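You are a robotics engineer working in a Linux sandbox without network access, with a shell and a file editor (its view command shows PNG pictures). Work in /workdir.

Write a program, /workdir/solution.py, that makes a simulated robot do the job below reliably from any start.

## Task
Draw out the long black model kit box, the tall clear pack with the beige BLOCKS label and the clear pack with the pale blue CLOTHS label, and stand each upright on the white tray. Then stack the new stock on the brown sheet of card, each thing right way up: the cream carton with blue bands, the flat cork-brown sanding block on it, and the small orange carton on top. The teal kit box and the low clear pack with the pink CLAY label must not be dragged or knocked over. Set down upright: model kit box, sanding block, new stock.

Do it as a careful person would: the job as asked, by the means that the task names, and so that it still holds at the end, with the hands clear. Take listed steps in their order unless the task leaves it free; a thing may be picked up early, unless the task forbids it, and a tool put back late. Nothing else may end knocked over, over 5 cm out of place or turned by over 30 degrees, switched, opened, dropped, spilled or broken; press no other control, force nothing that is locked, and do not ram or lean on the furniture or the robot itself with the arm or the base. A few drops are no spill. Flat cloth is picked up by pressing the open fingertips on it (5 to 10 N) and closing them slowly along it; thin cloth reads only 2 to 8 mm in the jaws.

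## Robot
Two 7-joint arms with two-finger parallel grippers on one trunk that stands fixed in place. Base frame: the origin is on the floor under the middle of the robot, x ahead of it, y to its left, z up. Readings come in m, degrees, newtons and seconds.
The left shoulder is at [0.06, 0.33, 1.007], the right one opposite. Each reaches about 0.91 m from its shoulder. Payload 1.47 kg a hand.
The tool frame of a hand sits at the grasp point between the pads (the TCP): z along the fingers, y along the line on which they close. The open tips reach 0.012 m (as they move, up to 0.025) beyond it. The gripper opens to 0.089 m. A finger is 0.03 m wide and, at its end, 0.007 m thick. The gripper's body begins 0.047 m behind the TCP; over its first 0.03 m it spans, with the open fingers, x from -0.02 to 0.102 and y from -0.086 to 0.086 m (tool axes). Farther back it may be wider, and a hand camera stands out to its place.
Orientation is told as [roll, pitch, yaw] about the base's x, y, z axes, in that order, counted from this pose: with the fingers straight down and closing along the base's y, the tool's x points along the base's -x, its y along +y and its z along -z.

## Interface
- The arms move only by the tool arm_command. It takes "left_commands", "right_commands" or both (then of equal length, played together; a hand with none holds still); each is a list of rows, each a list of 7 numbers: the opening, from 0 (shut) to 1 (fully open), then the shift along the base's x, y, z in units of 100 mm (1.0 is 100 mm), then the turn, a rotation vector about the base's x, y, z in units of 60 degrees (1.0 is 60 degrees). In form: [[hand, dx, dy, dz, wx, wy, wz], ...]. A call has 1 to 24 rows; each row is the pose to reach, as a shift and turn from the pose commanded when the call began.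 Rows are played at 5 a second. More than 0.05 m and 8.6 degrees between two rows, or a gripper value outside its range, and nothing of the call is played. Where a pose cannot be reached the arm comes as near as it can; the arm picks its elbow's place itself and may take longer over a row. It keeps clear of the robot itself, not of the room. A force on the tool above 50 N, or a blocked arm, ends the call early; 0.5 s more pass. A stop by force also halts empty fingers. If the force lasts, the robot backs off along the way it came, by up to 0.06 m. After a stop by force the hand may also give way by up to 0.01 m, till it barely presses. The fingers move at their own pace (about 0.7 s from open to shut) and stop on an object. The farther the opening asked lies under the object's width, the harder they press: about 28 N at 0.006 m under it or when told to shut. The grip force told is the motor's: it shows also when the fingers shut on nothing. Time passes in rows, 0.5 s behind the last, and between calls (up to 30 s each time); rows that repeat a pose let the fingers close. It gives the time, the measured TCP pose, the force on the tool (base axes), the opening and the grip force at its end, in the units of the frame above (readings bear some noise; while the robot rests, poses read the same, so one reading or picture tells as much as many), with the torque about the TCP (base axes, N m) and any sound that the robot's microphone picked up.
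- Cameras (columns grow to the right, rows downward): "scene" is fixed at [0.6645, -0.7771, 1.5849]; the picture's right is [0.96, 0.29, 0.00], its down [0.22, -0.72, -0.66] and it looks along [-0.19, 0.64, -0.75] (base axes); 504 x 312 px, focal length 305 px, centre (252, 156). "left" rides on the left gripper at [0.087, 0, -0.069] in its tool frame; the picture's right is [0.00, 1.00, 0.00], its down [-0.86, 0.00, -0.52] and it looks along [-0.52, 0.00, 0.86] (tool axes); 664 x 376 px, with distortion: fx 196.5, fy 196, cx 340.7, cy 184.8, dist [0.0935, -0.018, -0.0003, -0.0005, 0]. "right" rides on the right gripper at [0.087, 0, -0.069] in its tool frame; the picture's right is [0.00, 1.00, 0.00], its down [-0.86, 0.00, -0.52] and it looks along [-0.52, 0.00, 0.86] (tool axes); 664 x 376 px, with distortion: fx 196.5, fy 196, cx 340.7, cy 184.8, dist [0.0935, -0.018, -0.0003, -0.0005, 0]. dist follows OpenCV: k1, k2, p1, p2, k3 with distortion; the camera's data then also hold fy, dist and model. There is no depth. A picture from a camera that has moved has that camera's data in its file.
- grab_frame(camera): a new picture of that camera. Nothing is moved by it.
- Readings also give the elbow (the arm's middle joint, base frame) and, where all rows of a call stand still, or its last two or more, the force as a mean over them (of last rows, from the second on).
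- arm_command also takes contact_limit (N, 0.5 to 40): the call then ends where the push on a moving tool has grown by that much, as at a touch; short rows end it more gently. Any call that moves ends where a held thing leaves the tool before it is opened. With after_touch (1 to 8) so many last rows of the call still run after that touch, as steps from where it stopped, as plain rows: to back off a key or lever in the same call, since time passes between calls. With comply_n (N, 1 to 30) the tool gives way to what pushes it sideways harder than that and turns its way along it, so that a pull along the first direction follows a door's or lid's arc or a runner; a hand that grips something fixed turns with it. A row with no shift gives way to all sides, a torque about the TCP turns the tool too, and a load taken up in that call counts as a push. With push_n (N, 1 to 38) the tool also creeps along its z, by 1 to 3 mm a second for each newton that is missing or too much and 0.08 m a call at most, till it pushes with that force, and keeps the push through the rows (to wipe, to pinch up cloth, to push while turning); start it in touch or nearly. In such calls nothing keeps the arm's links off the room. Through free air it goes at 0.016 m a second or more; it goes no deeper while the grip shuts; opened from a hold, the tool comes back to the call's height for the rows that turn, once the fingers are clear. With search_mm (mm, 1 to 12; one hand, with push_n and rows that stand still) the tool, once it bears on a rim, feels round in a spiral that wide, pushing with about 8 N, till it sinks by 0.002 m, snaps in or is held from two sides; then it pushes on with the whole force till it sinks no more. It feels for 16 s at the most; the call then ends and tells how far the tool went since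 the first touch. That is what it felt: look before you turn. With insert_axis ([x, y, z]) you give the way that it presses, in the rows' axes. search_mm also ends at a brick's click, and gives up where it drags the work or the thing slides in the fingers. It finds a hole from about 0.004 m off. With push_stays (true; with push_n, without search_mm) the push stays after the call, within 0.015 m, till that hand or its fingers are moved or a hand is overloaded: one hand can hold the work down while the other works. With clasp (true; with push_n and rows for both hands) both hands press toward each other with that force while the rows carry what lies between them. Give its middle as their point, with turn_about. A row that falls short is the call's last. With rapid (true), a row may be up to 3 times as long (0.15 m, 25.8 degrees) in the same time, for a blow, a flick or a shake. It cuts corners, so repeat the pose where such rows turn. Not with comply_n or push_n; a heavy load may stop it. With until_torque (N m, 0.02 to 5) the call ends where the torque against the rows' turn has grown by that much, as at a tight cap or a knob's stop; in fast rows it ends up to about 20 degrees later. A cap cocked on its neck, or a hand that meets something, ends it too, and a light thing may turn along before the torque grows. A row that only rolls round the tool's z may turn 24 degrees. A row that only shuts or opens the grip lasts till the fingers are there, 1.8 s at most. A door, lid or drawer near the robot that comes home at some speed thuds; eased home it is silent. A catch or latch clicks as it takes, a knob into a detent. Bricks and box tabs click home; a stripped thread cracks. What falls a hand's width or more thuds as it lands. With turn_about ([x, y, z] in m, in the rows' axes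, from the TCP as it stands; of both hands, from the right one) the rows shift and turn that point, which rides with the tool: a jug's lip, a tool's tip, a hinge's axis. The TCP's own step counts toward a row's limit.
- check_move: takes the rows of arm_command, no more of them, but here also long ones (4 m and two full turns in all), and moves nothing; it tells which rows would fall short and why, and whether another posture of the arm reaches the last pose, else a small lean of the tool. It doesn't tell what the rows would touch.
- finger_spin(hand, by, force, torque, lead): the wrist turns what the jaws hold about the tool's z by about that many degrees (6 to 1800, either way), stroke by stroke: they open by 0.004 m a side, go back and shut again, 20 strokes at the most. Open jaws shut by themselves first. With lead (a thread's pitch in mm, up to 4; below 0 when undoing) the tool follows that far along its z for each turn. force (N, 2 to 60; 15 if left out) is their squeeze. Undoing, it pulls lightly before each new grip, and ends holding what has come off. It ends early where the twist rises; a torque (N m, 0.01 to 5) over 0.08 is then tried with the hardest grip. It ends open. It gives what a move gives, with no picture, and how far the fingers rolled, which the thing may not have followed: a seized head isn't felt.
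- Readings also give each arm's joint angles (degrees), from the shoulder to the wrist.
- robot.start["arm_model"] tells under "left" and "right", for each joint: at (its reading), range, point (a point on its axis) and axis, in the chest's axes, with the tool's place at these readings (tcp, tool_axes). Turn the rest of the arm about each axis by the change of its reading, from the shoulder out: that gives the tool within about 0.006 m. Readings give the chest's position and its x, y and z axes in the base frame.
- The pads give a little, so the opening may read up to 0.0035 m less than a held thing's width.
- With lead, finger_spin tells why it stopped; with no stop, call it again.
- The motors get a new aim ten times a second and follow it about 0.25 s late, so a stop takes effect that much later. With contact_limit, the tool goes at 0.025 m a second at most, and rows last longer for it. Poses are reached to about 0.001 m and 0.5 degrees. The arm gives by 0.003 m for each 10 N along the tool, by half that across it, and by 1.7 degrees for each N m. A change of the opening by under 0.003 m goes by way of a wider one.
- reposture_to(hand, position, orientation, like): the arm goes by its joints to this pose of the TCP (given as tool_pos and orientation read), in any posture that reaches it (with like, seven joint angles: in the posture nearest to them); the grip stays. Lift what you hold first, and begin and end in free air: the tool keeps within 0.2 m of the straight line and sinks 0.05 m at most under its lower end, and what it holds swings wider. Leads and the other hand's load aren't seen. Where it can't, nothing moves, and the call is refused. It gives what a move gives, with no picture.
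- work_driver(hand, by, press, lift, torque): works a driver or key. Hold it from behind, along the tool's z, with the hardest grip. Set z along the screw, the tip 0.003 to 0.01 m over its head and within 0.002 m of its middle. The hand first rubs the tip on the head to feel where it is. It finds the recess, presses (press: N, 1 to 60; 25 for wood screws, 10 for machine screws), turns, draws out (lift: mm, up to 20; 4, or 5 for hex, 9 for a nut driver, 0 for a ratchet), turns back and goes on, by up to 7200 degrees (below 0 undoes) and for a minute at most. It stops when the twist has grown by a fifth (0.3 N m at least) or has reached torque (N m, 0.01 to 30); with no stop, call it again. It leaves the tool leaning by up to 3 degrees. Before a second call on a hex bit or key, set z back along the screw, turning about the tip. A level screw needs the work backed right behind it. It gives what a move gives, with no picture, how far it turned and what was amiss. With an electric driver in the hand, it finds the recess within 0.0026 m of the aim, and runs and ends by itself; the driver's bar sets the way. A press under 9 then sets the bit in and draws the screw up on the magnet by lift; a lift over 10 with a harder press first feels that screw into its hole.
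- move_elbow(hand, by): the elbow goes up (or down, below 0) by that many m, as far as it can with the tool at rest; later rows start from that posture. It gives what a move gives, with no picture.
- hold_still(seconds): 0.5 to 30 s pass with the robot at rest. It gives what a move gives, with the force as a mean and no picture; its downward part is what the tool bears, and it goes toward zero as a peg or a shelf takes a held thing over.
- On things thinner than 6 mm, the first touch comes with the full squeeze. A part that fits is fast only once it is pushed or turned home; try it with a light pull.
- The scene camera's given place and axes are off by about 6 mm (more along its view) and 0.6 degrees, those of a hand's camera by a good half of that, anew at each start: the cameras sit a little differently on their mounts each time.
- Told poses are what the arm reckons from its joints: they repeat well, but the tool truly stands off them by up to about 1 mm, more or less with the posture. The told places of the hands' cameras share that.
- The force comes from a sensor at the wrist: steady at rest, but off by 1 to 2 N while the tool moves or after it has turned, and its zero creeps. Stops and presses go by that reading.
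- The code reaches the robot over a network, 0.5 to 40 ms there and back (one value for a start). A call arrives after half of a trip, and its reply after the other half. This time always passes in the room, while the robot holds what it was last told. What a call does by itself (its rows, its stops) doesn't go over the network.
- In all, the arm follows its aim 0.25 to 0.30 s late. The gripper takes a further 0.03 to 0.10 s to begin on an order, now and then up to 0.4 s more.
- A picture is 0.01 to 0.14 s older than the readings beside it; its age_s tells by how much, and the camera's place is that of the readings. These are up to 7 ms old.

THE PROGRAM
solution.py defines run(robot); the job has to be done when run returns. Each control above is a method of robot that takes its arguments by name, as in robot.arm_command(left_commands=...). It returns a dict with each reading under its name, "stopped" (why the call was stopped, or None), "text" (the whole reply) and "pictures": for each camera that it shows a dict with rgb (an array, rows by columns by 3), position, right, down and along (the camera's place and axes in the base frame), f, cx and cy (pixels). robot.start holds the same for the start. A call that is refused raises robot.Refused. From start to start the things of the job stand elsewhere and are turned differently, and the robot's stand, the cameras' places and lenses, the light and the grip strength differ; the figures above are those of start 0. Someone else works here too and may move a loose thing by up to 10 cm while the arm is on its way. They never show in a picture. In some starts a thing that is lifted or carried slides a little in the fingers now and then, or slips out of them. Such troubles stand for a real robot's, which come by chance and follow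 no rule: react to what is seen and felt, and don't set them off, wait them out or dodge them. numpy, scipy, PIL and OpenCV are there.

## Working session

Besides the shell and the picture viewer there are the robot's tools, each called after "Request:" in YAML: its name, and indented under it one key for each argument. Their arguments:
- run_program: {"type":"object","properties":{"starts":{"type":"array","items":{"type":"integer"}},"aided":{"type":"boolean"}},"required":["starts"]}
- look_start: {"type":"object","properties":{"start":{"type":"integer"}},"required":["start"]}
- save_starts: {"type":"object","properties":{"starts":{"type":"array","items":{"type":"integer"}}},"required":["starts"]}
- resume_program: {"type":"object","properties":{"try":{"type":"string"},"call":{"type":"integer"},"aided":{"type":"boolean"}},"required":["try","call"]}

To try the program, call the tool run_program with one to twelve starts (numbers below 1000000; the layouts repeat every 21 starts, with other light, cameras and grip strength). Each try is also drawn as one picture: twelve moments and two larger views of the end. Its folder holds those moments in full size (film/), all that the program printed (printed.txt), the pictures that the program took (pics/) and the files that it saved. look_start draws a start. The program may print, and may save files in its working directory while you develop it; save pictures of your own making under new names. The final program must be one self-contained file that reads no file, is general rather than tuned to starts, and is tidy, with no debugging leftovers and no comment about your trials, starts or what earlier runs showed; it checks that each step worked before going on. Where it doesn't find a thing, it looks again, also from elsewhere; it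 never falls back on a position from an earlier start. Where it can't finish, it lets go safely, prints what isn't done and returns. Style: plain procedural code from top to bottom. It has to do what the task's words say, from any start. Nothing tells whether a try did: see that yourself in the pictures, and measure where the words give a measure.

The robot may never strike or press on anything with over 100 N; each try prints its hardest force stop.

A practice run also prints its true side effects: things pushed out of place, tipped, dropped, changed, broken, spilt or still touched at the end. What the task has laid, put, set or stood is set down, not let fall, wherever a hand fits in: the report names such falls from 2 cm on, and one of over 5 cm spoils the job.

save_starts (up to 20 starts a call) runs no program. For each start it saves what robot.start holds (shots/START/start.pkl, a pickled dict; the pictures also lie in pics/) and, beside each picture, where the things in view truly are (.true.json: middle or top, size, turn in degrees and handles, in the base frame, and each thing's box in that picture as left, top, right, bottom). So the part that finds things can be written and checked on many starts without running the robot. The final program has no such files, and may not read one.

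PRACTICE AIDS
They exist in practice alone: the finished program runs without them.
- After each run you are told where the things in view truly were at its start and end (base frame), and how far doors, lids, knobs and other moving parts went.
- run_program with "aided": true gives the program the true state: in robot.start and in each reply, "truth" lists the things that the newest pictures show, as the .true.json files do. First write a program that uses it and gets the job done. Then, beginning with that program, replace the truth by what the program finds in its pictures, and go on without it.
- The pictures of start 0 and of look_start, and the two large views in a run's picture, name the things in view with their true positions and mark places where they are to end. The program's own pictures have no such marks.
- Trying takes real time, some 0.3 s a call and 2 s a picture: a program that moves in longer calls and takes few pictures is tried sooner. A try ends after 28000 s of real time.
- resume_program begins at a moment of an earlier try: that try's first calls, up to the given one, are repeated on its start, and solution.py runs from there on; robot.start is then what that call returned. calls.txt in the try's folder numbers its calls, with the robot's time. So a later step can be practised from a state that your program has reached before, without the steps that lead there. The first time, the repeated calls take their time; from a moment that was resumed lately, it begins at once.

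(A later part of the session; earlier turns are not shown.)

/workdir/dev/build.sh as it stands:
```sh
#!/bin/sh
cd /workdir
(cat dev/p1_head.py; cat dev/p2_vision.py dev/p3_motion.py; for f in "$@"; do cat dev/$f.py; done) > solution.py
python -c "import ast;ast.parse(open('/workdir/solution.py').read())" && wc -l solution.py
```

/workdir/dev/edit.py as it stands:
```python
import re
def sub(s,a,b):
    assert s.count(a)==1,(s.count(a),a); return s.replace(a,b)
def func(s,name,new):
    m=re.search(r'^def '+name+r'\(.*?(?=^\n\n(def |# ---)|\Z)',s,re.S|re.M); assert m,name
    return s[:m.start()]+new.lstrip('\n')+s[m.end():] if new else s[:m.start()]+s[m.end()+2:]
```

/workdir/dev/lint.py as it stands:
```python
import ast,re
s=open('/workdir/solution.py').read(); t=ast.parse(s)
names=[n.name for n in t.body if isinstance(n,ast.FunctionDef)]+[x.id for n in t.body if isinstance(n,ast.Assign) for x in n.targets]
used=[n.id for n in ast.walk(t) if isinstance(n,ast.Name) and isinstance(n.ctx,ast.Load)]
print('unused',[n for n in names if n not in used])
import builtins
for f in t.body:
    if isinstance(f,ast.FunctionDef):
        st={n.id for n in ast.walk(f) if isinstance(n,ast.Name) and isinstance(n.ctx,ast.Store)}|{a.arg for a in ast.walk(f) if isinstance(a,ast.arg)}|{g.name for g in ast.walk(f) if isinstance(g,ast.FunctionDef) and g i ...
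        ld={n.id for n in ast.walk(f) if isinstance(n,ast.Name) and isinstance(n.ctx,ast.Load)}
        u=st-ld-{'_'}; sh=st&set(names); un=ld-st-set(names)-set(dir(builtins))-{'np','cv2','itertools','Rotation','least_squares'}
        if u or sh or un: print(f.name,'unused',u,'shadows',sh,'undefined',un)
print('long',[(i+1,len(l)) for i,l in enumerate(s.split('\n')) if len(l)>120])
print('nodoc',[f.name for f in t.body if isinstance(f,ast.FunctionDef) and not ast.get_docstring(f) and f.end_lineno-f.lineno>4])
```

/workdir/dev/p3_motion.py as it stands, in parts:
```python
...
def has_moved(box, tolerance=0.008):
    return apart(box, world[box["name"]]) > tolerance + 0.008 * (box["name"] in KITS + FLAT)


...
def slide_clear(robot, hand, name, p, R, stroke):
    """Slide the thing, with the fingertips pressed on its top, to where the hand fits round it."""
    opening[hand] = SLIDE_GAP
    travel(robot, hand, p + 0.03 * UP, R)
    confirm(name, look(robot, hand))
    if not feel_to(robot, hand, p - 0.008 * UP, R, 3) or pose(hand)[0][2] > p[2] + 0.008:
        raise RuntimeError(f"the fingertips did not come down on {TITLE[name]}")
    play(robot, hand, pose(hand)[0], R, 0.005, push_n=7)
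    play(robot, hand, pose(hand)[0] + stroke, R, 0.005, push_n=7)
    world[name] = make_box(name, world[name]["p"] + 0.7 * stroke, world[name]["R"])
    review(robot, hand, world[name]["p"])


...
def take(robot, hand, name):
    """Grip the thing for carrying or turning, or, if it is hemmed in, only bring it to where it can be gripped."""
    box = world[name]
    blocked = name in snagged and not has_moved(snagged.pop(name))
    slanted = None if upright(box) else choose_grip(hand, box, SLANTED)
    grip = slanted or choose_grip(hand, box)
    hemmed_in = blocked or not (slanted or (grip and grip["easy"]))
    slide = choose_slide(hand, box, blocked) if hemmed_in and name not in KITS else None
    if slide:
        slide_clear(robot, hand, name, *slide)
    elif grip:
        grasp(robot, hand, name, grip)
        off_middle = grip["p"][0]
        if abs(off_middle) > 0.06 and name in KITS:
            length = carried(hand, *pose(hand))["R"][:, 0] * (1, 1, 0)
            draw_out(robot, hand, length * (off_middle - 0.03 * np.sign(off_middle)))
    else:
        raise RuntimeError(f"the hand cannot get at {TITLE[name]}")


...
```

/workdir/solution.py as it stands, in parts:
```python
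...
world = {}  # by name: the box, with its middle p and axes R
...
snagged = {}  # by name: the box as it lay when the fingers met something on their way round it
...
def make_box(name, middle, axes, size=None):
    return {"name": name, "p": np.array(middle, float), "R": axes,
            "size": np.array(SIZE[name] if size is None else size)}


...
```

```bash
cd /workdir && cat > /tmp/e.py <<'EOF'
exec(open('dev/edit.py').read())
s=open('dev/p3_motion.py').read()
s=sub(s,"not has_moved(snagged.pop(name))","not has_moved(snagged[name])")
s=sub(s,"""    world[name] = make_box(name, world[name]["p"] + 0.7 * stroke, world[name]["R"])
""","""    world[name] = make_box(name, world[name]["p"] + 0.7 * stroke, world[name]["R"])
    snagged.pop(name, None)
""")
open('dev/p3_motion.py','w').write(s)
EOF
python /tmp/e.py && dev/build.sh && python dev/lint.py && grep -n snagged solution.py && cat dev/p2_vision.py
```

```text
1368 solution.py
unused ['run']
work unused set() shadows set() undefined {'trouble'}
run unused set() shadows set() undefined {'trouble'}
long []
nodoc ['look']
93:snagged = {}  # by name: the box as it lay when the fingers met something on their way round it
1121:    snagged.pop(name, None)
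1137:        snagged[name] = world[name]
1252:    blocked = name in snagged and not has_moved(snagged[name])
1355:    for record in (reading, world, pattern, load, set_down, fallen, snagged, doubts):

# ---------------------------------------------------------------- pictures

def make_view(hand, picture, tool_p, tool_R, gap):
    """A picture with its colour cast removed and the hand masked out."""
    axes = np.array([picture[key] for key in ("right", "down", "along")])
    view = {"hand": hand, "eye": np.array(picture["position"]), "axes": axes,
            "focus": np.array([picture["f"], picture["fy"]]),
            "centre": np.array([picture["cx"], picture["cy"]]), "dist": picture["dist"], "held": []}
    rgb = picture["rgb"].astype(np.float32)
    parts = [tool_p + part @ tool_R.T for part in hand_parts(gap)]
    free = unmasked(view, rgb.shape[:2], parts[:7])
    pale = rgb[(free > 0) & (rgb.min(2) > 0.72 * rgb.max(2)) & (rgb.min(2) > 70) & (rgb.max(2) < 250)]
    if len(pale) > 500:
        cast = np.median(pale / pale.mean(1, keepdims=True), axis=0)
        rgb = rgb / cast
    view["free"] = free
    view["free of palm"] = unmasked(view, rgb.shape[:2], parts[6:7])
    view["rgb"] = cv2.GaussianBlur(rgb, (0, 0), 0.7)
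    red, green, blue = cv2.split(view["rgb"])
    view["tone"] = cv2.merge([(red + green + blue) / 3, 2 * (red - green), (red + green) - 2 * blue])
    view["grain"] = grain(view["tone"])
    return view


def unmasked(view, shape, parts):
    """The pixels that these convex parts do not cover."""
    free = np.ones(shape, np.uint8)
    for part in parts:
        cv2.fillConvexPoly(free, cv2.convexHull(project(view, part, clip=False).astype(np.int32)), 0)
    return cv2.erode(free, np.ones((17, 17), np.uint8))


def between_fingers(view):
    """The view for measuring a thing that is between the fingers, which then hide none of it."""
    return dict(view, free=view["free of palm"], held=[])


def grain(tone):
    """Cosine and sine of twice the gradient's angle, fading to zero where the picture is flat."""
    dx, dy = cv2.Sobel(tone, -1, 1, 0, scale=1 / 8), cv2.Sobel(tone, -1, 0, 1, scale=1 / 8)
    xx, xy, yy = (dx * dx).sum(2), (dx * dy).sum(2), (dy * dy).sum(2)
    return cv2.merge([xx - yy, 2 * xy]) / (xx + yy + (FAINT * (tone[..., 0] + 25)) ** 2)[..., None]


def camera(view, error=None):
    error = mount[view["hand"]] if error is None else error
    return view["eye"] + error[:3] @ view["axes"], spin(error[3:]) @ view["axes"]


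def project(view, points, error=None, clip=True):
    """The pixels at which the points appear; with clip, points outside the lens's field land off the picture."""
    eye, axes = camera(view, error)
    local = (points - eye) @ axes.T
    depth = np.maximum(local[..., 2], 1e-3)
    x, y = local[..., 0] / depth, local[..., 1] / depth
    r2 = np.minimum(x * x + y * y, 4.0)
    k1, k2, p1, p2, k3 = view["dist"]
    gain = 1 + r2 * (k1 + r2 * (k2 + r2 * k3))
    bent = np.stack([x * gain + 2 * p1 * x * y + p2 * (r2 + 2 * x * x),
                     y * gain + 2 * p2 * x * y + p1 * (r2 + 2 * y * y)], -1)
    pixels = bent * view["focus"] + view["centre"]
    if clip:
        pixels[r2 >= 4.0] = -1000
    return pixels


def sample(image, pixels):
    flat = pixels.astype(np.float32).reshape(len(pixels), -1, 2)
    values = cv2.remap(image, flat, None, cv2.INTER_LINEAR)
    return values.reshape(pixels.shape[:-1] + image.shape[2:])


def level_grid(middle, half, height, cell):
    xs = middle[0] + np.arange(-half[0], half[0], cell)
    ys = middle[1] + np.arange(-half[1], half[1], cell)
    return np.stack(np.broadcast_arrays(xs[None, :], ys[:, None], height), -1)


# ---------------------------------------------------------------- finding boxes

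def hidden(view, points, boxes):
    """Which of the points lie behind one of the boxes or behind what the hand held."""
    eye = camera(view)[0]
    behind = np.zeros(points.shape[:-1], bool)
    for box in boxes + view["held"]:
        start = (eye - box["p"]) @ box["R"]
        way = (points - eye) @ box["R"] + 1e-9
        half = box["size"] / 2 - 0.001
        a, b = (-half - start) / way, (half - start) / way
        enter, leave = np.minimum(a, b).max(-1), np.maximum(a, b).min(-1)
        behind |= (enter < leave) & (enter < 1) & (leave > 0)
    return behind


def edge_pieces(view, box, others):
    """Short stretches of the box's edges that the view shows: their points in the box's frame,
    their outward normals in the picture, which edge each is of, and whether it lies on the outline."""
    half = box["size"] / 2 + (FILM if box["name"] in PACKS else 0.0)
    eye = (camera(view)[0] - box["p"]) @ box["R"]
    rounding = ROUNDING.get(box["name"], 0.0)
    points, edges, outline = [], [], []
    for edge, (along, first, second) in enumerate(itertools.product(range(3), (-1, 1), (-1, 1))):
        a, b = (along + 1) % 3, (along + 2) % 3
        faces = int(first * eye[a] > half[a]) + int(second * eye[b] > half[b])
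        signs = np.zeros(3)
        signs[a], signs[b] = first, second
        if faces == 0 or (box["name"] in FLAT and signs[2] < 1):
            continue
        way = np.eye(3)[along]
        out = signs / np.sqrt(2)
        if faces == 1:
            out = np.cross(way, eye - signs * half)
            out *= np.sign(out @ signs) / np.linalg.norm(out)
        count = int(np.clip(round(half[along] / 0.011), 1, 8))
        steps = np.linspace(-1, 1, count * 8).reshape(count, 8, 1) * (half[along] - 0.004)
        points.append(signs * (half - rounding) + rounding * out + steps * way)
        edges += [edge] * count
        outline += [faces == 1 or box["name"] in FLAT] * count
    if not points:
        return None
    points = np.concatenate(points)
    placed = box["p"] + points @ box["R"].T
    pixels = project(view, placed)
    course = pixels[:, -1] - pixels[:, 0]
    length = np.linalg.norm(course, axis=1)
    keep = sample(view["free"], pixels).all(1) & ~hidden(view, placed[:, ::7], others).any(1) & (length > 3)
    if not keep.any():
        return None
    across = np.c_[-course[:, 1], course[:, 0]][keep] / length[keep, None]
    middles = placed[keep].mean(1)
    away = project(view, middles + 0.01 * (middles - box["p"])) - project(view, middles)
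    across *= np.where((across * away).sum(1) < 0, -1, 1)[:, None]
    return {"name": box["name"], "points": points[keep].mean(1), "pixels": pixels[keep], "across": across,
            "edges": np.array(edges)[keep], "outline": np.array(outline)[keep], "length": length[keep]}


def edge_profiles(view, pieces, span):
    """The picture's contrast across each stretch, up to span pixels to either side of it."""
    offsets = np.arange(-span - 1, span + 1.01, 0.5)
    pixels = pieces["pixels"][:, :, None] + offsets[:, None] * pieces["across"][:, None, None]
    tone = sample(view["tone"], pixels).mean(1)
    rows, columns = view["free"].shape
    inside = ((pixels >= 0) & (pixels <= (columns - 1, rows - 1))).all(-1)
    usable = (inside & (sample(view["free"], pixels) > 0)).all(1)
    contrast = np.linalg.norm(tone[:, 2:] - tone[:, :-2], axis=-1) * (usable[:, 2:] & usable[:, :-2])
    if pieces["name"] == "tray":
        contrast *= np.where(tone[:, 2:, 0] < tone[:, :-2, 0], 1.0, 0.1)
    return offsets[1:-1], contrast / (tone[..., 0].mean(1, keepdims=True) + 25)


def nearest_edges(view, pieces, span):
    """For each stretch, how far off the likeliest edge in the picture lies and how clear it is."""
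    offsets, contrast = edge_profiles(view, pieces, span)
    before, here, after = contrast[:, :-2], contrast[:, 1:-1], contrast[:, 2:]
    clear = here ** 2 / (here ** 2 + FAINT ** 2) * ((here >= before) & (here > after) & (before * after > 0))
    best = np.argmax(clear * here ** 0.25 * np.exp(-0.5 * (offsets[1:-1] / span) ** 2), axis=1)
    pick = np.arange(len(best)), best
    bend = np.minimum(before[pick] - 2 * here[pick] + after[pick], -1e-9)
    return offsets[1:-1][best] + np.clip(0.25 * (before[pick] - after[pick]) / bend, -0.25, 0.25), clear[pick]


def fit(box, views, others, freedom=LEVEL, axes=np.eye(3), spans=(0.008, 0.005, 0.003, 0.002)):
    """Shift and turn the box till its edges lie on those in the pictures. freedom tells how far
    it may be off: along the three axes, then about them."""
    scale = np.kron(np.eye(2), axes) * np.r_[freedom[:3], np.radians(freedom[3:])]
    total = np.zeros(6)
    for reach in spans:
        slopes, misses, weights, tolerances = [], [], [], []
        for view in views:
            pieces = edge_pieces(view, box, others)
            if pieces is None:
                continue
            arms = pieces["points"] @ box["R"].T
            placed = box["p"] + arms
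            distance = np.median(np.linalg.norm(placed - view["eye"], axis=1))
            span = float(np.clip(round(reach * view["focus"][0] / distance), 2, 24))
            miss, clear = nearest_edges(view, pieces, span)
            moved = project(view, placed[:, None] + 1e-4 * np.eye(3)) - project(view, placed)[:, None]
            slope = (moved * pieces["across"][:, None]).sum(-1) / 1e-4
            noise = np.hypot(0.6, 0.0007 * np.linalg.norm(slope, axis=1))
            slopes.append(np.c_[slope, np.cross(arms, slope)] @ scale)
            misses.append(miss)
            weights.append(clear * np.where(pieces["outline"], 1.0, 0.5) / noise ** 2)
            tolerances.append(np.full(len(miss), 0.4 * span))
        if not slopes:
            break
        slope, miss, weight, tolerance = map(np.concatenate, (slopes, misses, weights, tolerances))
        step, trust = np.zeros(6), weight
        for _ in range(6):
            step = np.linalg.solve(slope.T @ (slope * trust[:, None]) + np.eye(6), slope.T @ (trust * miss) - total)
            trust = weight / (1 + ((miss - slope @ step) / tolerance) ** 2) ** 2
        total += step
        step = scale @ step
        box = dict(box, p=box["p"] + step[:3], R=spin(step[3:]) @ box["R"])
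    return box


def likeness(name, rgb):
    """From 0 to 1, how much each colour looks like the main colour of the thing."""
    red, green, blue = np.moveaxis(np.log(rgb + 5), -1, 0)
    warm, yellow, light = red - green, green - blue, rgb.mean(-1)
    if name == "teal":
        return np.interp(warm, (-0.12, -0.02), (1, 0)) * np.interp(yellow, (-0.25, -0.15), (0, 1))
    if name in ("card", "cork", "orange"):
        return np.interp(warm, (0.08, 0.18, 0.4, 0.55), (0, 1, 1, 0)) * np.interp(yellow, (0.05, 0.18), (0, 1))
    grey = np.interp(np.hypot(warm, yellow), (0.1, 0.22), (1, 0))
    if name == "black":
        return grey * np.interp(light, (60, 110), (1, 0))
    if name == "tray":
        return grey * np.interp(light, (40, 110, 190), (0, 0.8, 1))
    if name == "cream":
        return np.maximum(grey, warm < 0) * np.interp(light, (45, 75), (0, 1))
    return grey * np.interp(light, (70, 105), (0, 1))


def least_likeness(name):
    """A fallen thing may show its underside, whose colour is not known."""
    return 0.7 if name in fallen else 0.0


def face_colours(view, box, others):
    """The colours seen on each face, by its axis and side, and the area of the face in pixels."""
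    steps = np.linspace(-0.45, 0.45, 12)
    square = np.array(list(itertools.product(steps, steps)))
    eye = (camera(view)[0] - box["p"]) @ box["R"]
    faces = {}
    for axis in (2,) if box["name"] in FLAT else range(3):
        side = int(np.sign(eye[axis]))
        sight = eye - side * np.eye(3)[axis] * box["size"] / 2
        slant = side * sight[axis] / np.linalg.norm(sight)
        if slant > 0.2:
            points = box["p"] + (np.insert(square, axis, side / 2, axis=1) * box["size"]) @ box["R"].T
            pixels = project(view, points)
            seen = (sample(view["free"], pixels) > 0) & ~hidden(view, points, others)
            area = np.prod(np.delete(box["size"], axis)) * slant * view["focus"][0] ** 2 / (sight @ sight)
            if seen.sum() > 10:
                faces[axis, side] = sample(view["rgb"], pixels)[seen], area * seen.mean()
    return faces


def blue_share(rgb):
    return np.mean(rgb[:, 2] + 5 > 1.2 * (rgb[:, 0] + 5))


def edge_agreement(box, views, others):
    """From 0 to 1, how well the views show edges where the box has them."""
    agree, seen = np.zeros(12), np.full(12, 1e-9)
    for view in views:
        pieces = edge_pieces(view, box, others)
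        if pieces is not None:
            x, y = pieces["across"].T
            along = sample(view["grain"], pieces["pixels"]).mean(1)
            weight = np.minimum(pieces["length"], 15) * np.where(pieces["outline"], 1.0, 0.5)
            np.add.at(agree, pieces["edges"], weight * (along[:, 0] * (x * x - y * y) + along[:, 1] * 2 * x * y))
            np.add.at(seen, pieces["edges"], weight)
    return np.average(agree / seen, weights=np.sqrt(seen)) * min(1.0, (seen > 5).sum() / 3)


def colour_agreement(box, views, others):
    """From 0 to 1, how well the colours on the box's faces suit the thing."""
    faces = [face for view in views for face in face_colours(view, box, others).values()]
    if not faces:
        return 0.0
    areas = np.sqrt([area for _, area in faces])
    colour = np.average([likeness(box["name"], rgb).mean() for rgb, _ in faces], weights=areas)
    blue = np.average([blue_share(rgb) for rgb, _ in faces], weights=areas)
    if box["name"] in BANDED:
        colour = (colour + blue * (box["name"] == "orange")) * np.interp(blue, (0, 0.04, 0.45, 0.7), (0.6, 1, 1, 0.5))
    elif box["name"] != "teal":
        colour -= blue
    return np.clip(colour / (0.6 if box["name"] in KITS else 0.9), least_likeness(box["name"]), 1)


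def sightings(name, axes, floor, middle, half, views, others, count):
    """The places within half of middle where the views show something like the top of the thing,
    lying with these axes (but turned any way) on a surface at the height floor."""
    cell = 0.0025
    length, width, height = np.abs(axes) @ SIZE[name]
    margin = np.hypot(length, width) / 2
    grid = level_grid(middle, np.add(half, margin), floor + height, cell)
    sums, shown = np.zeros(grid.shape, np.float32), np.zeros(grid.shape[:2], np.float32)
    for view in views:
        pixels = project(view, grid)
        free = cv2.erode(sample(view["free"], pixels) * ~hidden(view, grid, others), np.ones((3, 3), np.uint8))
        sums[..., :2] += grain(sample(view["tone"], pixels)) * free[..., None]
        sums[..., 2] += np.maximum(likeness(name, sample(view["rgb"], pixels)), least_likeness(name)) * free
        shown += free
    cosine, sine, colour = cv2.split(sums / (shown + 0.3)[..., None])
    steps = np.arange(-int(margin / cell) - 2, int(margin / cell) + 3) * cell
    x, y = np.meshgrid(steps, steps)
    yaws = np.arange(-88, 92, 2 if margin > 0.1 else 4)
    scores = []
    for yaw in np.radians(yaws):
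        end = np.abs(x * np.cos(yaw) + y * np.sin(yaw)) - length / 2
        side = np.abs(y * np.cos(yaw) - x * np.sin(yaw)) - width / 2
        ends, sides = np.exp(-(end / cell) ** 2) * (side < 0), np.exp(-(side / cell) ** 2) * (end < 0)
        inside = (np.maximum(end, side) < 0).astype(float)
        edges = cv2.filter2D(cosine * np.float32(np.cos(2 * yaw)) + sine * np.float32(np.sin(2 * yaw)), -1,
                             ends / ends.sum() - sides / sides.sum())
        scores.append(edges * cv2.filter2D(colour, -1, inside / inside.sum()))
    score = np.max(scores, axis=0) * (np.abs(grid[..., :2] - middle[:2]) <= half).all(-1)
    best_yaw = yaws[np.argmax(scores, axis=0)]
    boxes = []
    for _ in range(4 * count):
        at = np.unravel_index(np.argmax(score), score.shape)
        if score[at] < 0.2 or len(boxes) == count:
            break
        box = make_box(name, grid[at] - UP * height / 2, turn("z", best_yaw[at]) @ axes)
        if all(separation(box, other) > -0.008 for other in others):
            boxes.append(box)
        score[np.linalg.norm(grid - grid[at], axis=-1) < 0.012] = 0
    return boxes


def best_of(guesses, views, others, freedom=LEVEL):
    """The guess that agrees best with the views once it is fitted, with that agreement as score."""
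    fitted = [fit(guess, views, others, freedom) for guess in guesses]
    scored = [dict(box, score=edge_agreement(box, views, others) * colour_agreement(box, views, others))
              for box in fitted]
    return max(scored, key=lambda box: box["score"], default=None)


def measured(box, views, others):
    """The box fitted from several slightly turned beginnings, lest it settle on a neighbour's edge."""
    yaws = (0, -2, 2, -4, 4) if len(views) > 1 else (0,)
    return best_of([dict(box, R=turn("z", yaw) @ box["R"]) for yaw in yaws], views, others)


def best_shifted(box, shifts, view, others, freedom, axes):
    """The box at the one of these shifts where its edges agree best with a close view; small shifts are preferred."""
    fitted = [fit(dict(box, p=box["p"] + shift), [view], others, freedom, axes, FINE) for shift in shifts]
    scored = [dict(guess, score=edge_agreement(guess, [view], others) - 3 * np.linalg.norm(guess["p"] - box["p"]))
              for guess in fitted]
    return max(scored, key=lambda guess: guess["score"])


def top_patterns(box, views, others, border):
    """The fine print within a border on the box's top, from each view that shows all of it, the best view first."""
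    grid = box["p"] + level_grid((0, 0), box["size"] / 2 - border, box["size"][2] / 2, 0.001) @ box["R"].T
    found = []
    for view in views:
        pixels = project(view, grid)
        area = face_colours(view, box, others).get((2, 1), (None, 0))[1]
        if area > 300 and sample(view["free"], pixels).all() and not hidden(view, grid, others).any():
            tone = np.log(sample(view["rgb"], pixels) + 5)
            found.append((area, cv2.GaussianBlur(tone, (0, 0), 1.2) - cv2.GaussianBlur(tone, (0, 0), 5)))
    return [fine for _, fine in sorted(found, key=lambda entry: -entry[0])]


def with_true_top(box, known, views, others):
    """The box, or the same turned over, whichever has the known print on its top rather than underneath."""
    ways = [box, dict(box, R=box["R"] @ turn("x", 180))]
    matches = [max((cv2.matchTemplate(seen, turned, cv2.TM_CCOEFF_NORMED).max()
                    for seen in top_patterns(way, views, others, 0.004) for turned in (known, cv2.flip(known, -1))),
                   default=DOUBTFUL) for way in ways]
    return ways[np.argmax(matches)]


# ---------------------------------------------------------------- camera mounts

def rays(view, pixels, error):
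    """The camera's place and the directions in which it sees these pixels."""
    (fx, fy), (cx, cy) = view["focus"], view["centre"]
    lens = np.array([[fx, 0, cx], [0, fy, cy], [0, 0, 1]])
    flat = cv2.undistortPoints(pixels[:, None].astype(float), lens, np.array(view["dist"]))[:, 0]
    eye, axes = camera(view, error)
    way = np.c_[flat, np.ones(len(flat))] @ axes
    return eye, way / np.linalg.norm(way, axis=1, keepdims=True)


def match_spots(views, middle):
    """Pairs of pixels that show the same spot in two of the views."""
    grid = level_grid(middle, (0.45, 0.55), BENCH, 0.0012)
    sift = cv2.SIFT_create(1500, contrastThreshold=0.02)
    found = []
    for view in views:
        pixels = project(view, grid).astype(np.float32)
        grey = np.clip(sample(view["rgb"].mean(2), pixels), 0, 255).astype(np.uint8)
        mask = cv2.erode(sample(view["free"], pixels), np.ones((11, 11), np.uint8))
        keys, looks = sift.detectAndCompute(grey, mask)
        if len(keys) > 10:
            spots = sample(pixels, np.array([key.pt for key in keys]))
            found.append((view, spots, np.array([key.angle for key in keys]), looks))
    pairs = []
    for (a, spots_a, angles_a, looks_a), (b, spots_b, angles_b, looks_b) in itertools.combinations(found, 2):
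        good = np.array([(m.queryIdx, m.trainIdx) for m, n in cv2.BFMatcher().knnMatch(looks_a, looks_b, 2)
                         if m.distance < 0.8 * n.distance
                         and abs((angles_a[m.queryIdx] - angles_b[m.trainIdx] + 180) % 360 - 180) < 20])
        if len(good) > 5:
            pair = (a, spots_a[good[:, 0]], b, spots_b[good[:, 1]])
            near = np.abs(ray_misses(pair, np.zeros(6))) < 14
            if near.sum() > 5:
                pairs.append((a, pair[1][near], b, pair[3][near]))
    return pairs


def ray_misses(pair, error):
    """By how many pixels the rays to matched spots miss each other."""
    eye_a, way_a = rays(pair[0], pair[1], error)
    eye_b, way_b = rays(pair[2], pair[3], error)
    side_a, side_b = np.cross(eye_b - eye_a, way_a), np.cross(eye_b - eye_a, way_b)
    spread = np.sqrt((side_a ** 2).sum(1) + (side_b ** 2).sum(1))
    return pair[0]["focus"][0] * (side_a * way_b).sum(1) / spread


def calibrate(hand, pairs, views=(), boxes=()):
    """Find how the camera sits on its mount, from spots matched between views with the hand turned
    differently and from the edges of boxes whose heights are known."""
    marks = []
    for view, (index, box) in itertools.product(views, enumerate(boxes)):
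        pieces = edge_pieces(view, box, [other for other in boxes if other is not box and other["name"] not in FLAT])
        if pieces is not None:
            miss, clear = nearest_edges(view, pieces, 3.0)
            arms = pieces["points"] @ box["R"].T
            seen_at = project(view, box["p"] + arms) + miss[:, None] * pieces["across"]
            marks.append((view, index, arms, seen_at, 0.7 * np.sqrt(clear)[:, None] * pieces["across"]))
    usual = np.repeat([0.004, np.radians(0.4)], 3)

    def misses(x):
        error, shifts = x[:6] * usual, x[6:].reshape(-1, 3) * 0.01
        parts = [ray_misses(pair, error) for pair in pairs] + [0.3 * x]
        for view, index, arms, seen_at, across in marks:
            dx, dy, yaw = shifts[index]
            points = boxes[index]["p"] + (dx, dy, 0) + arms @ spin(10 * yaw * UP).T
            parts.append(((project(view, points, error) - seen_at) * across).sum(1))
        return np.concatenate(parts)

    x = np.r_[mount[hand] / usual, np.zeros(3 * len(boxes))]
    for tolerance in (2.0, 0.5):
        x = least_squares(misses, x, loss="cauchy", f_scale=tolerance, ftol=1e-4).x
    mount[hand] = x[:6] * usual
```

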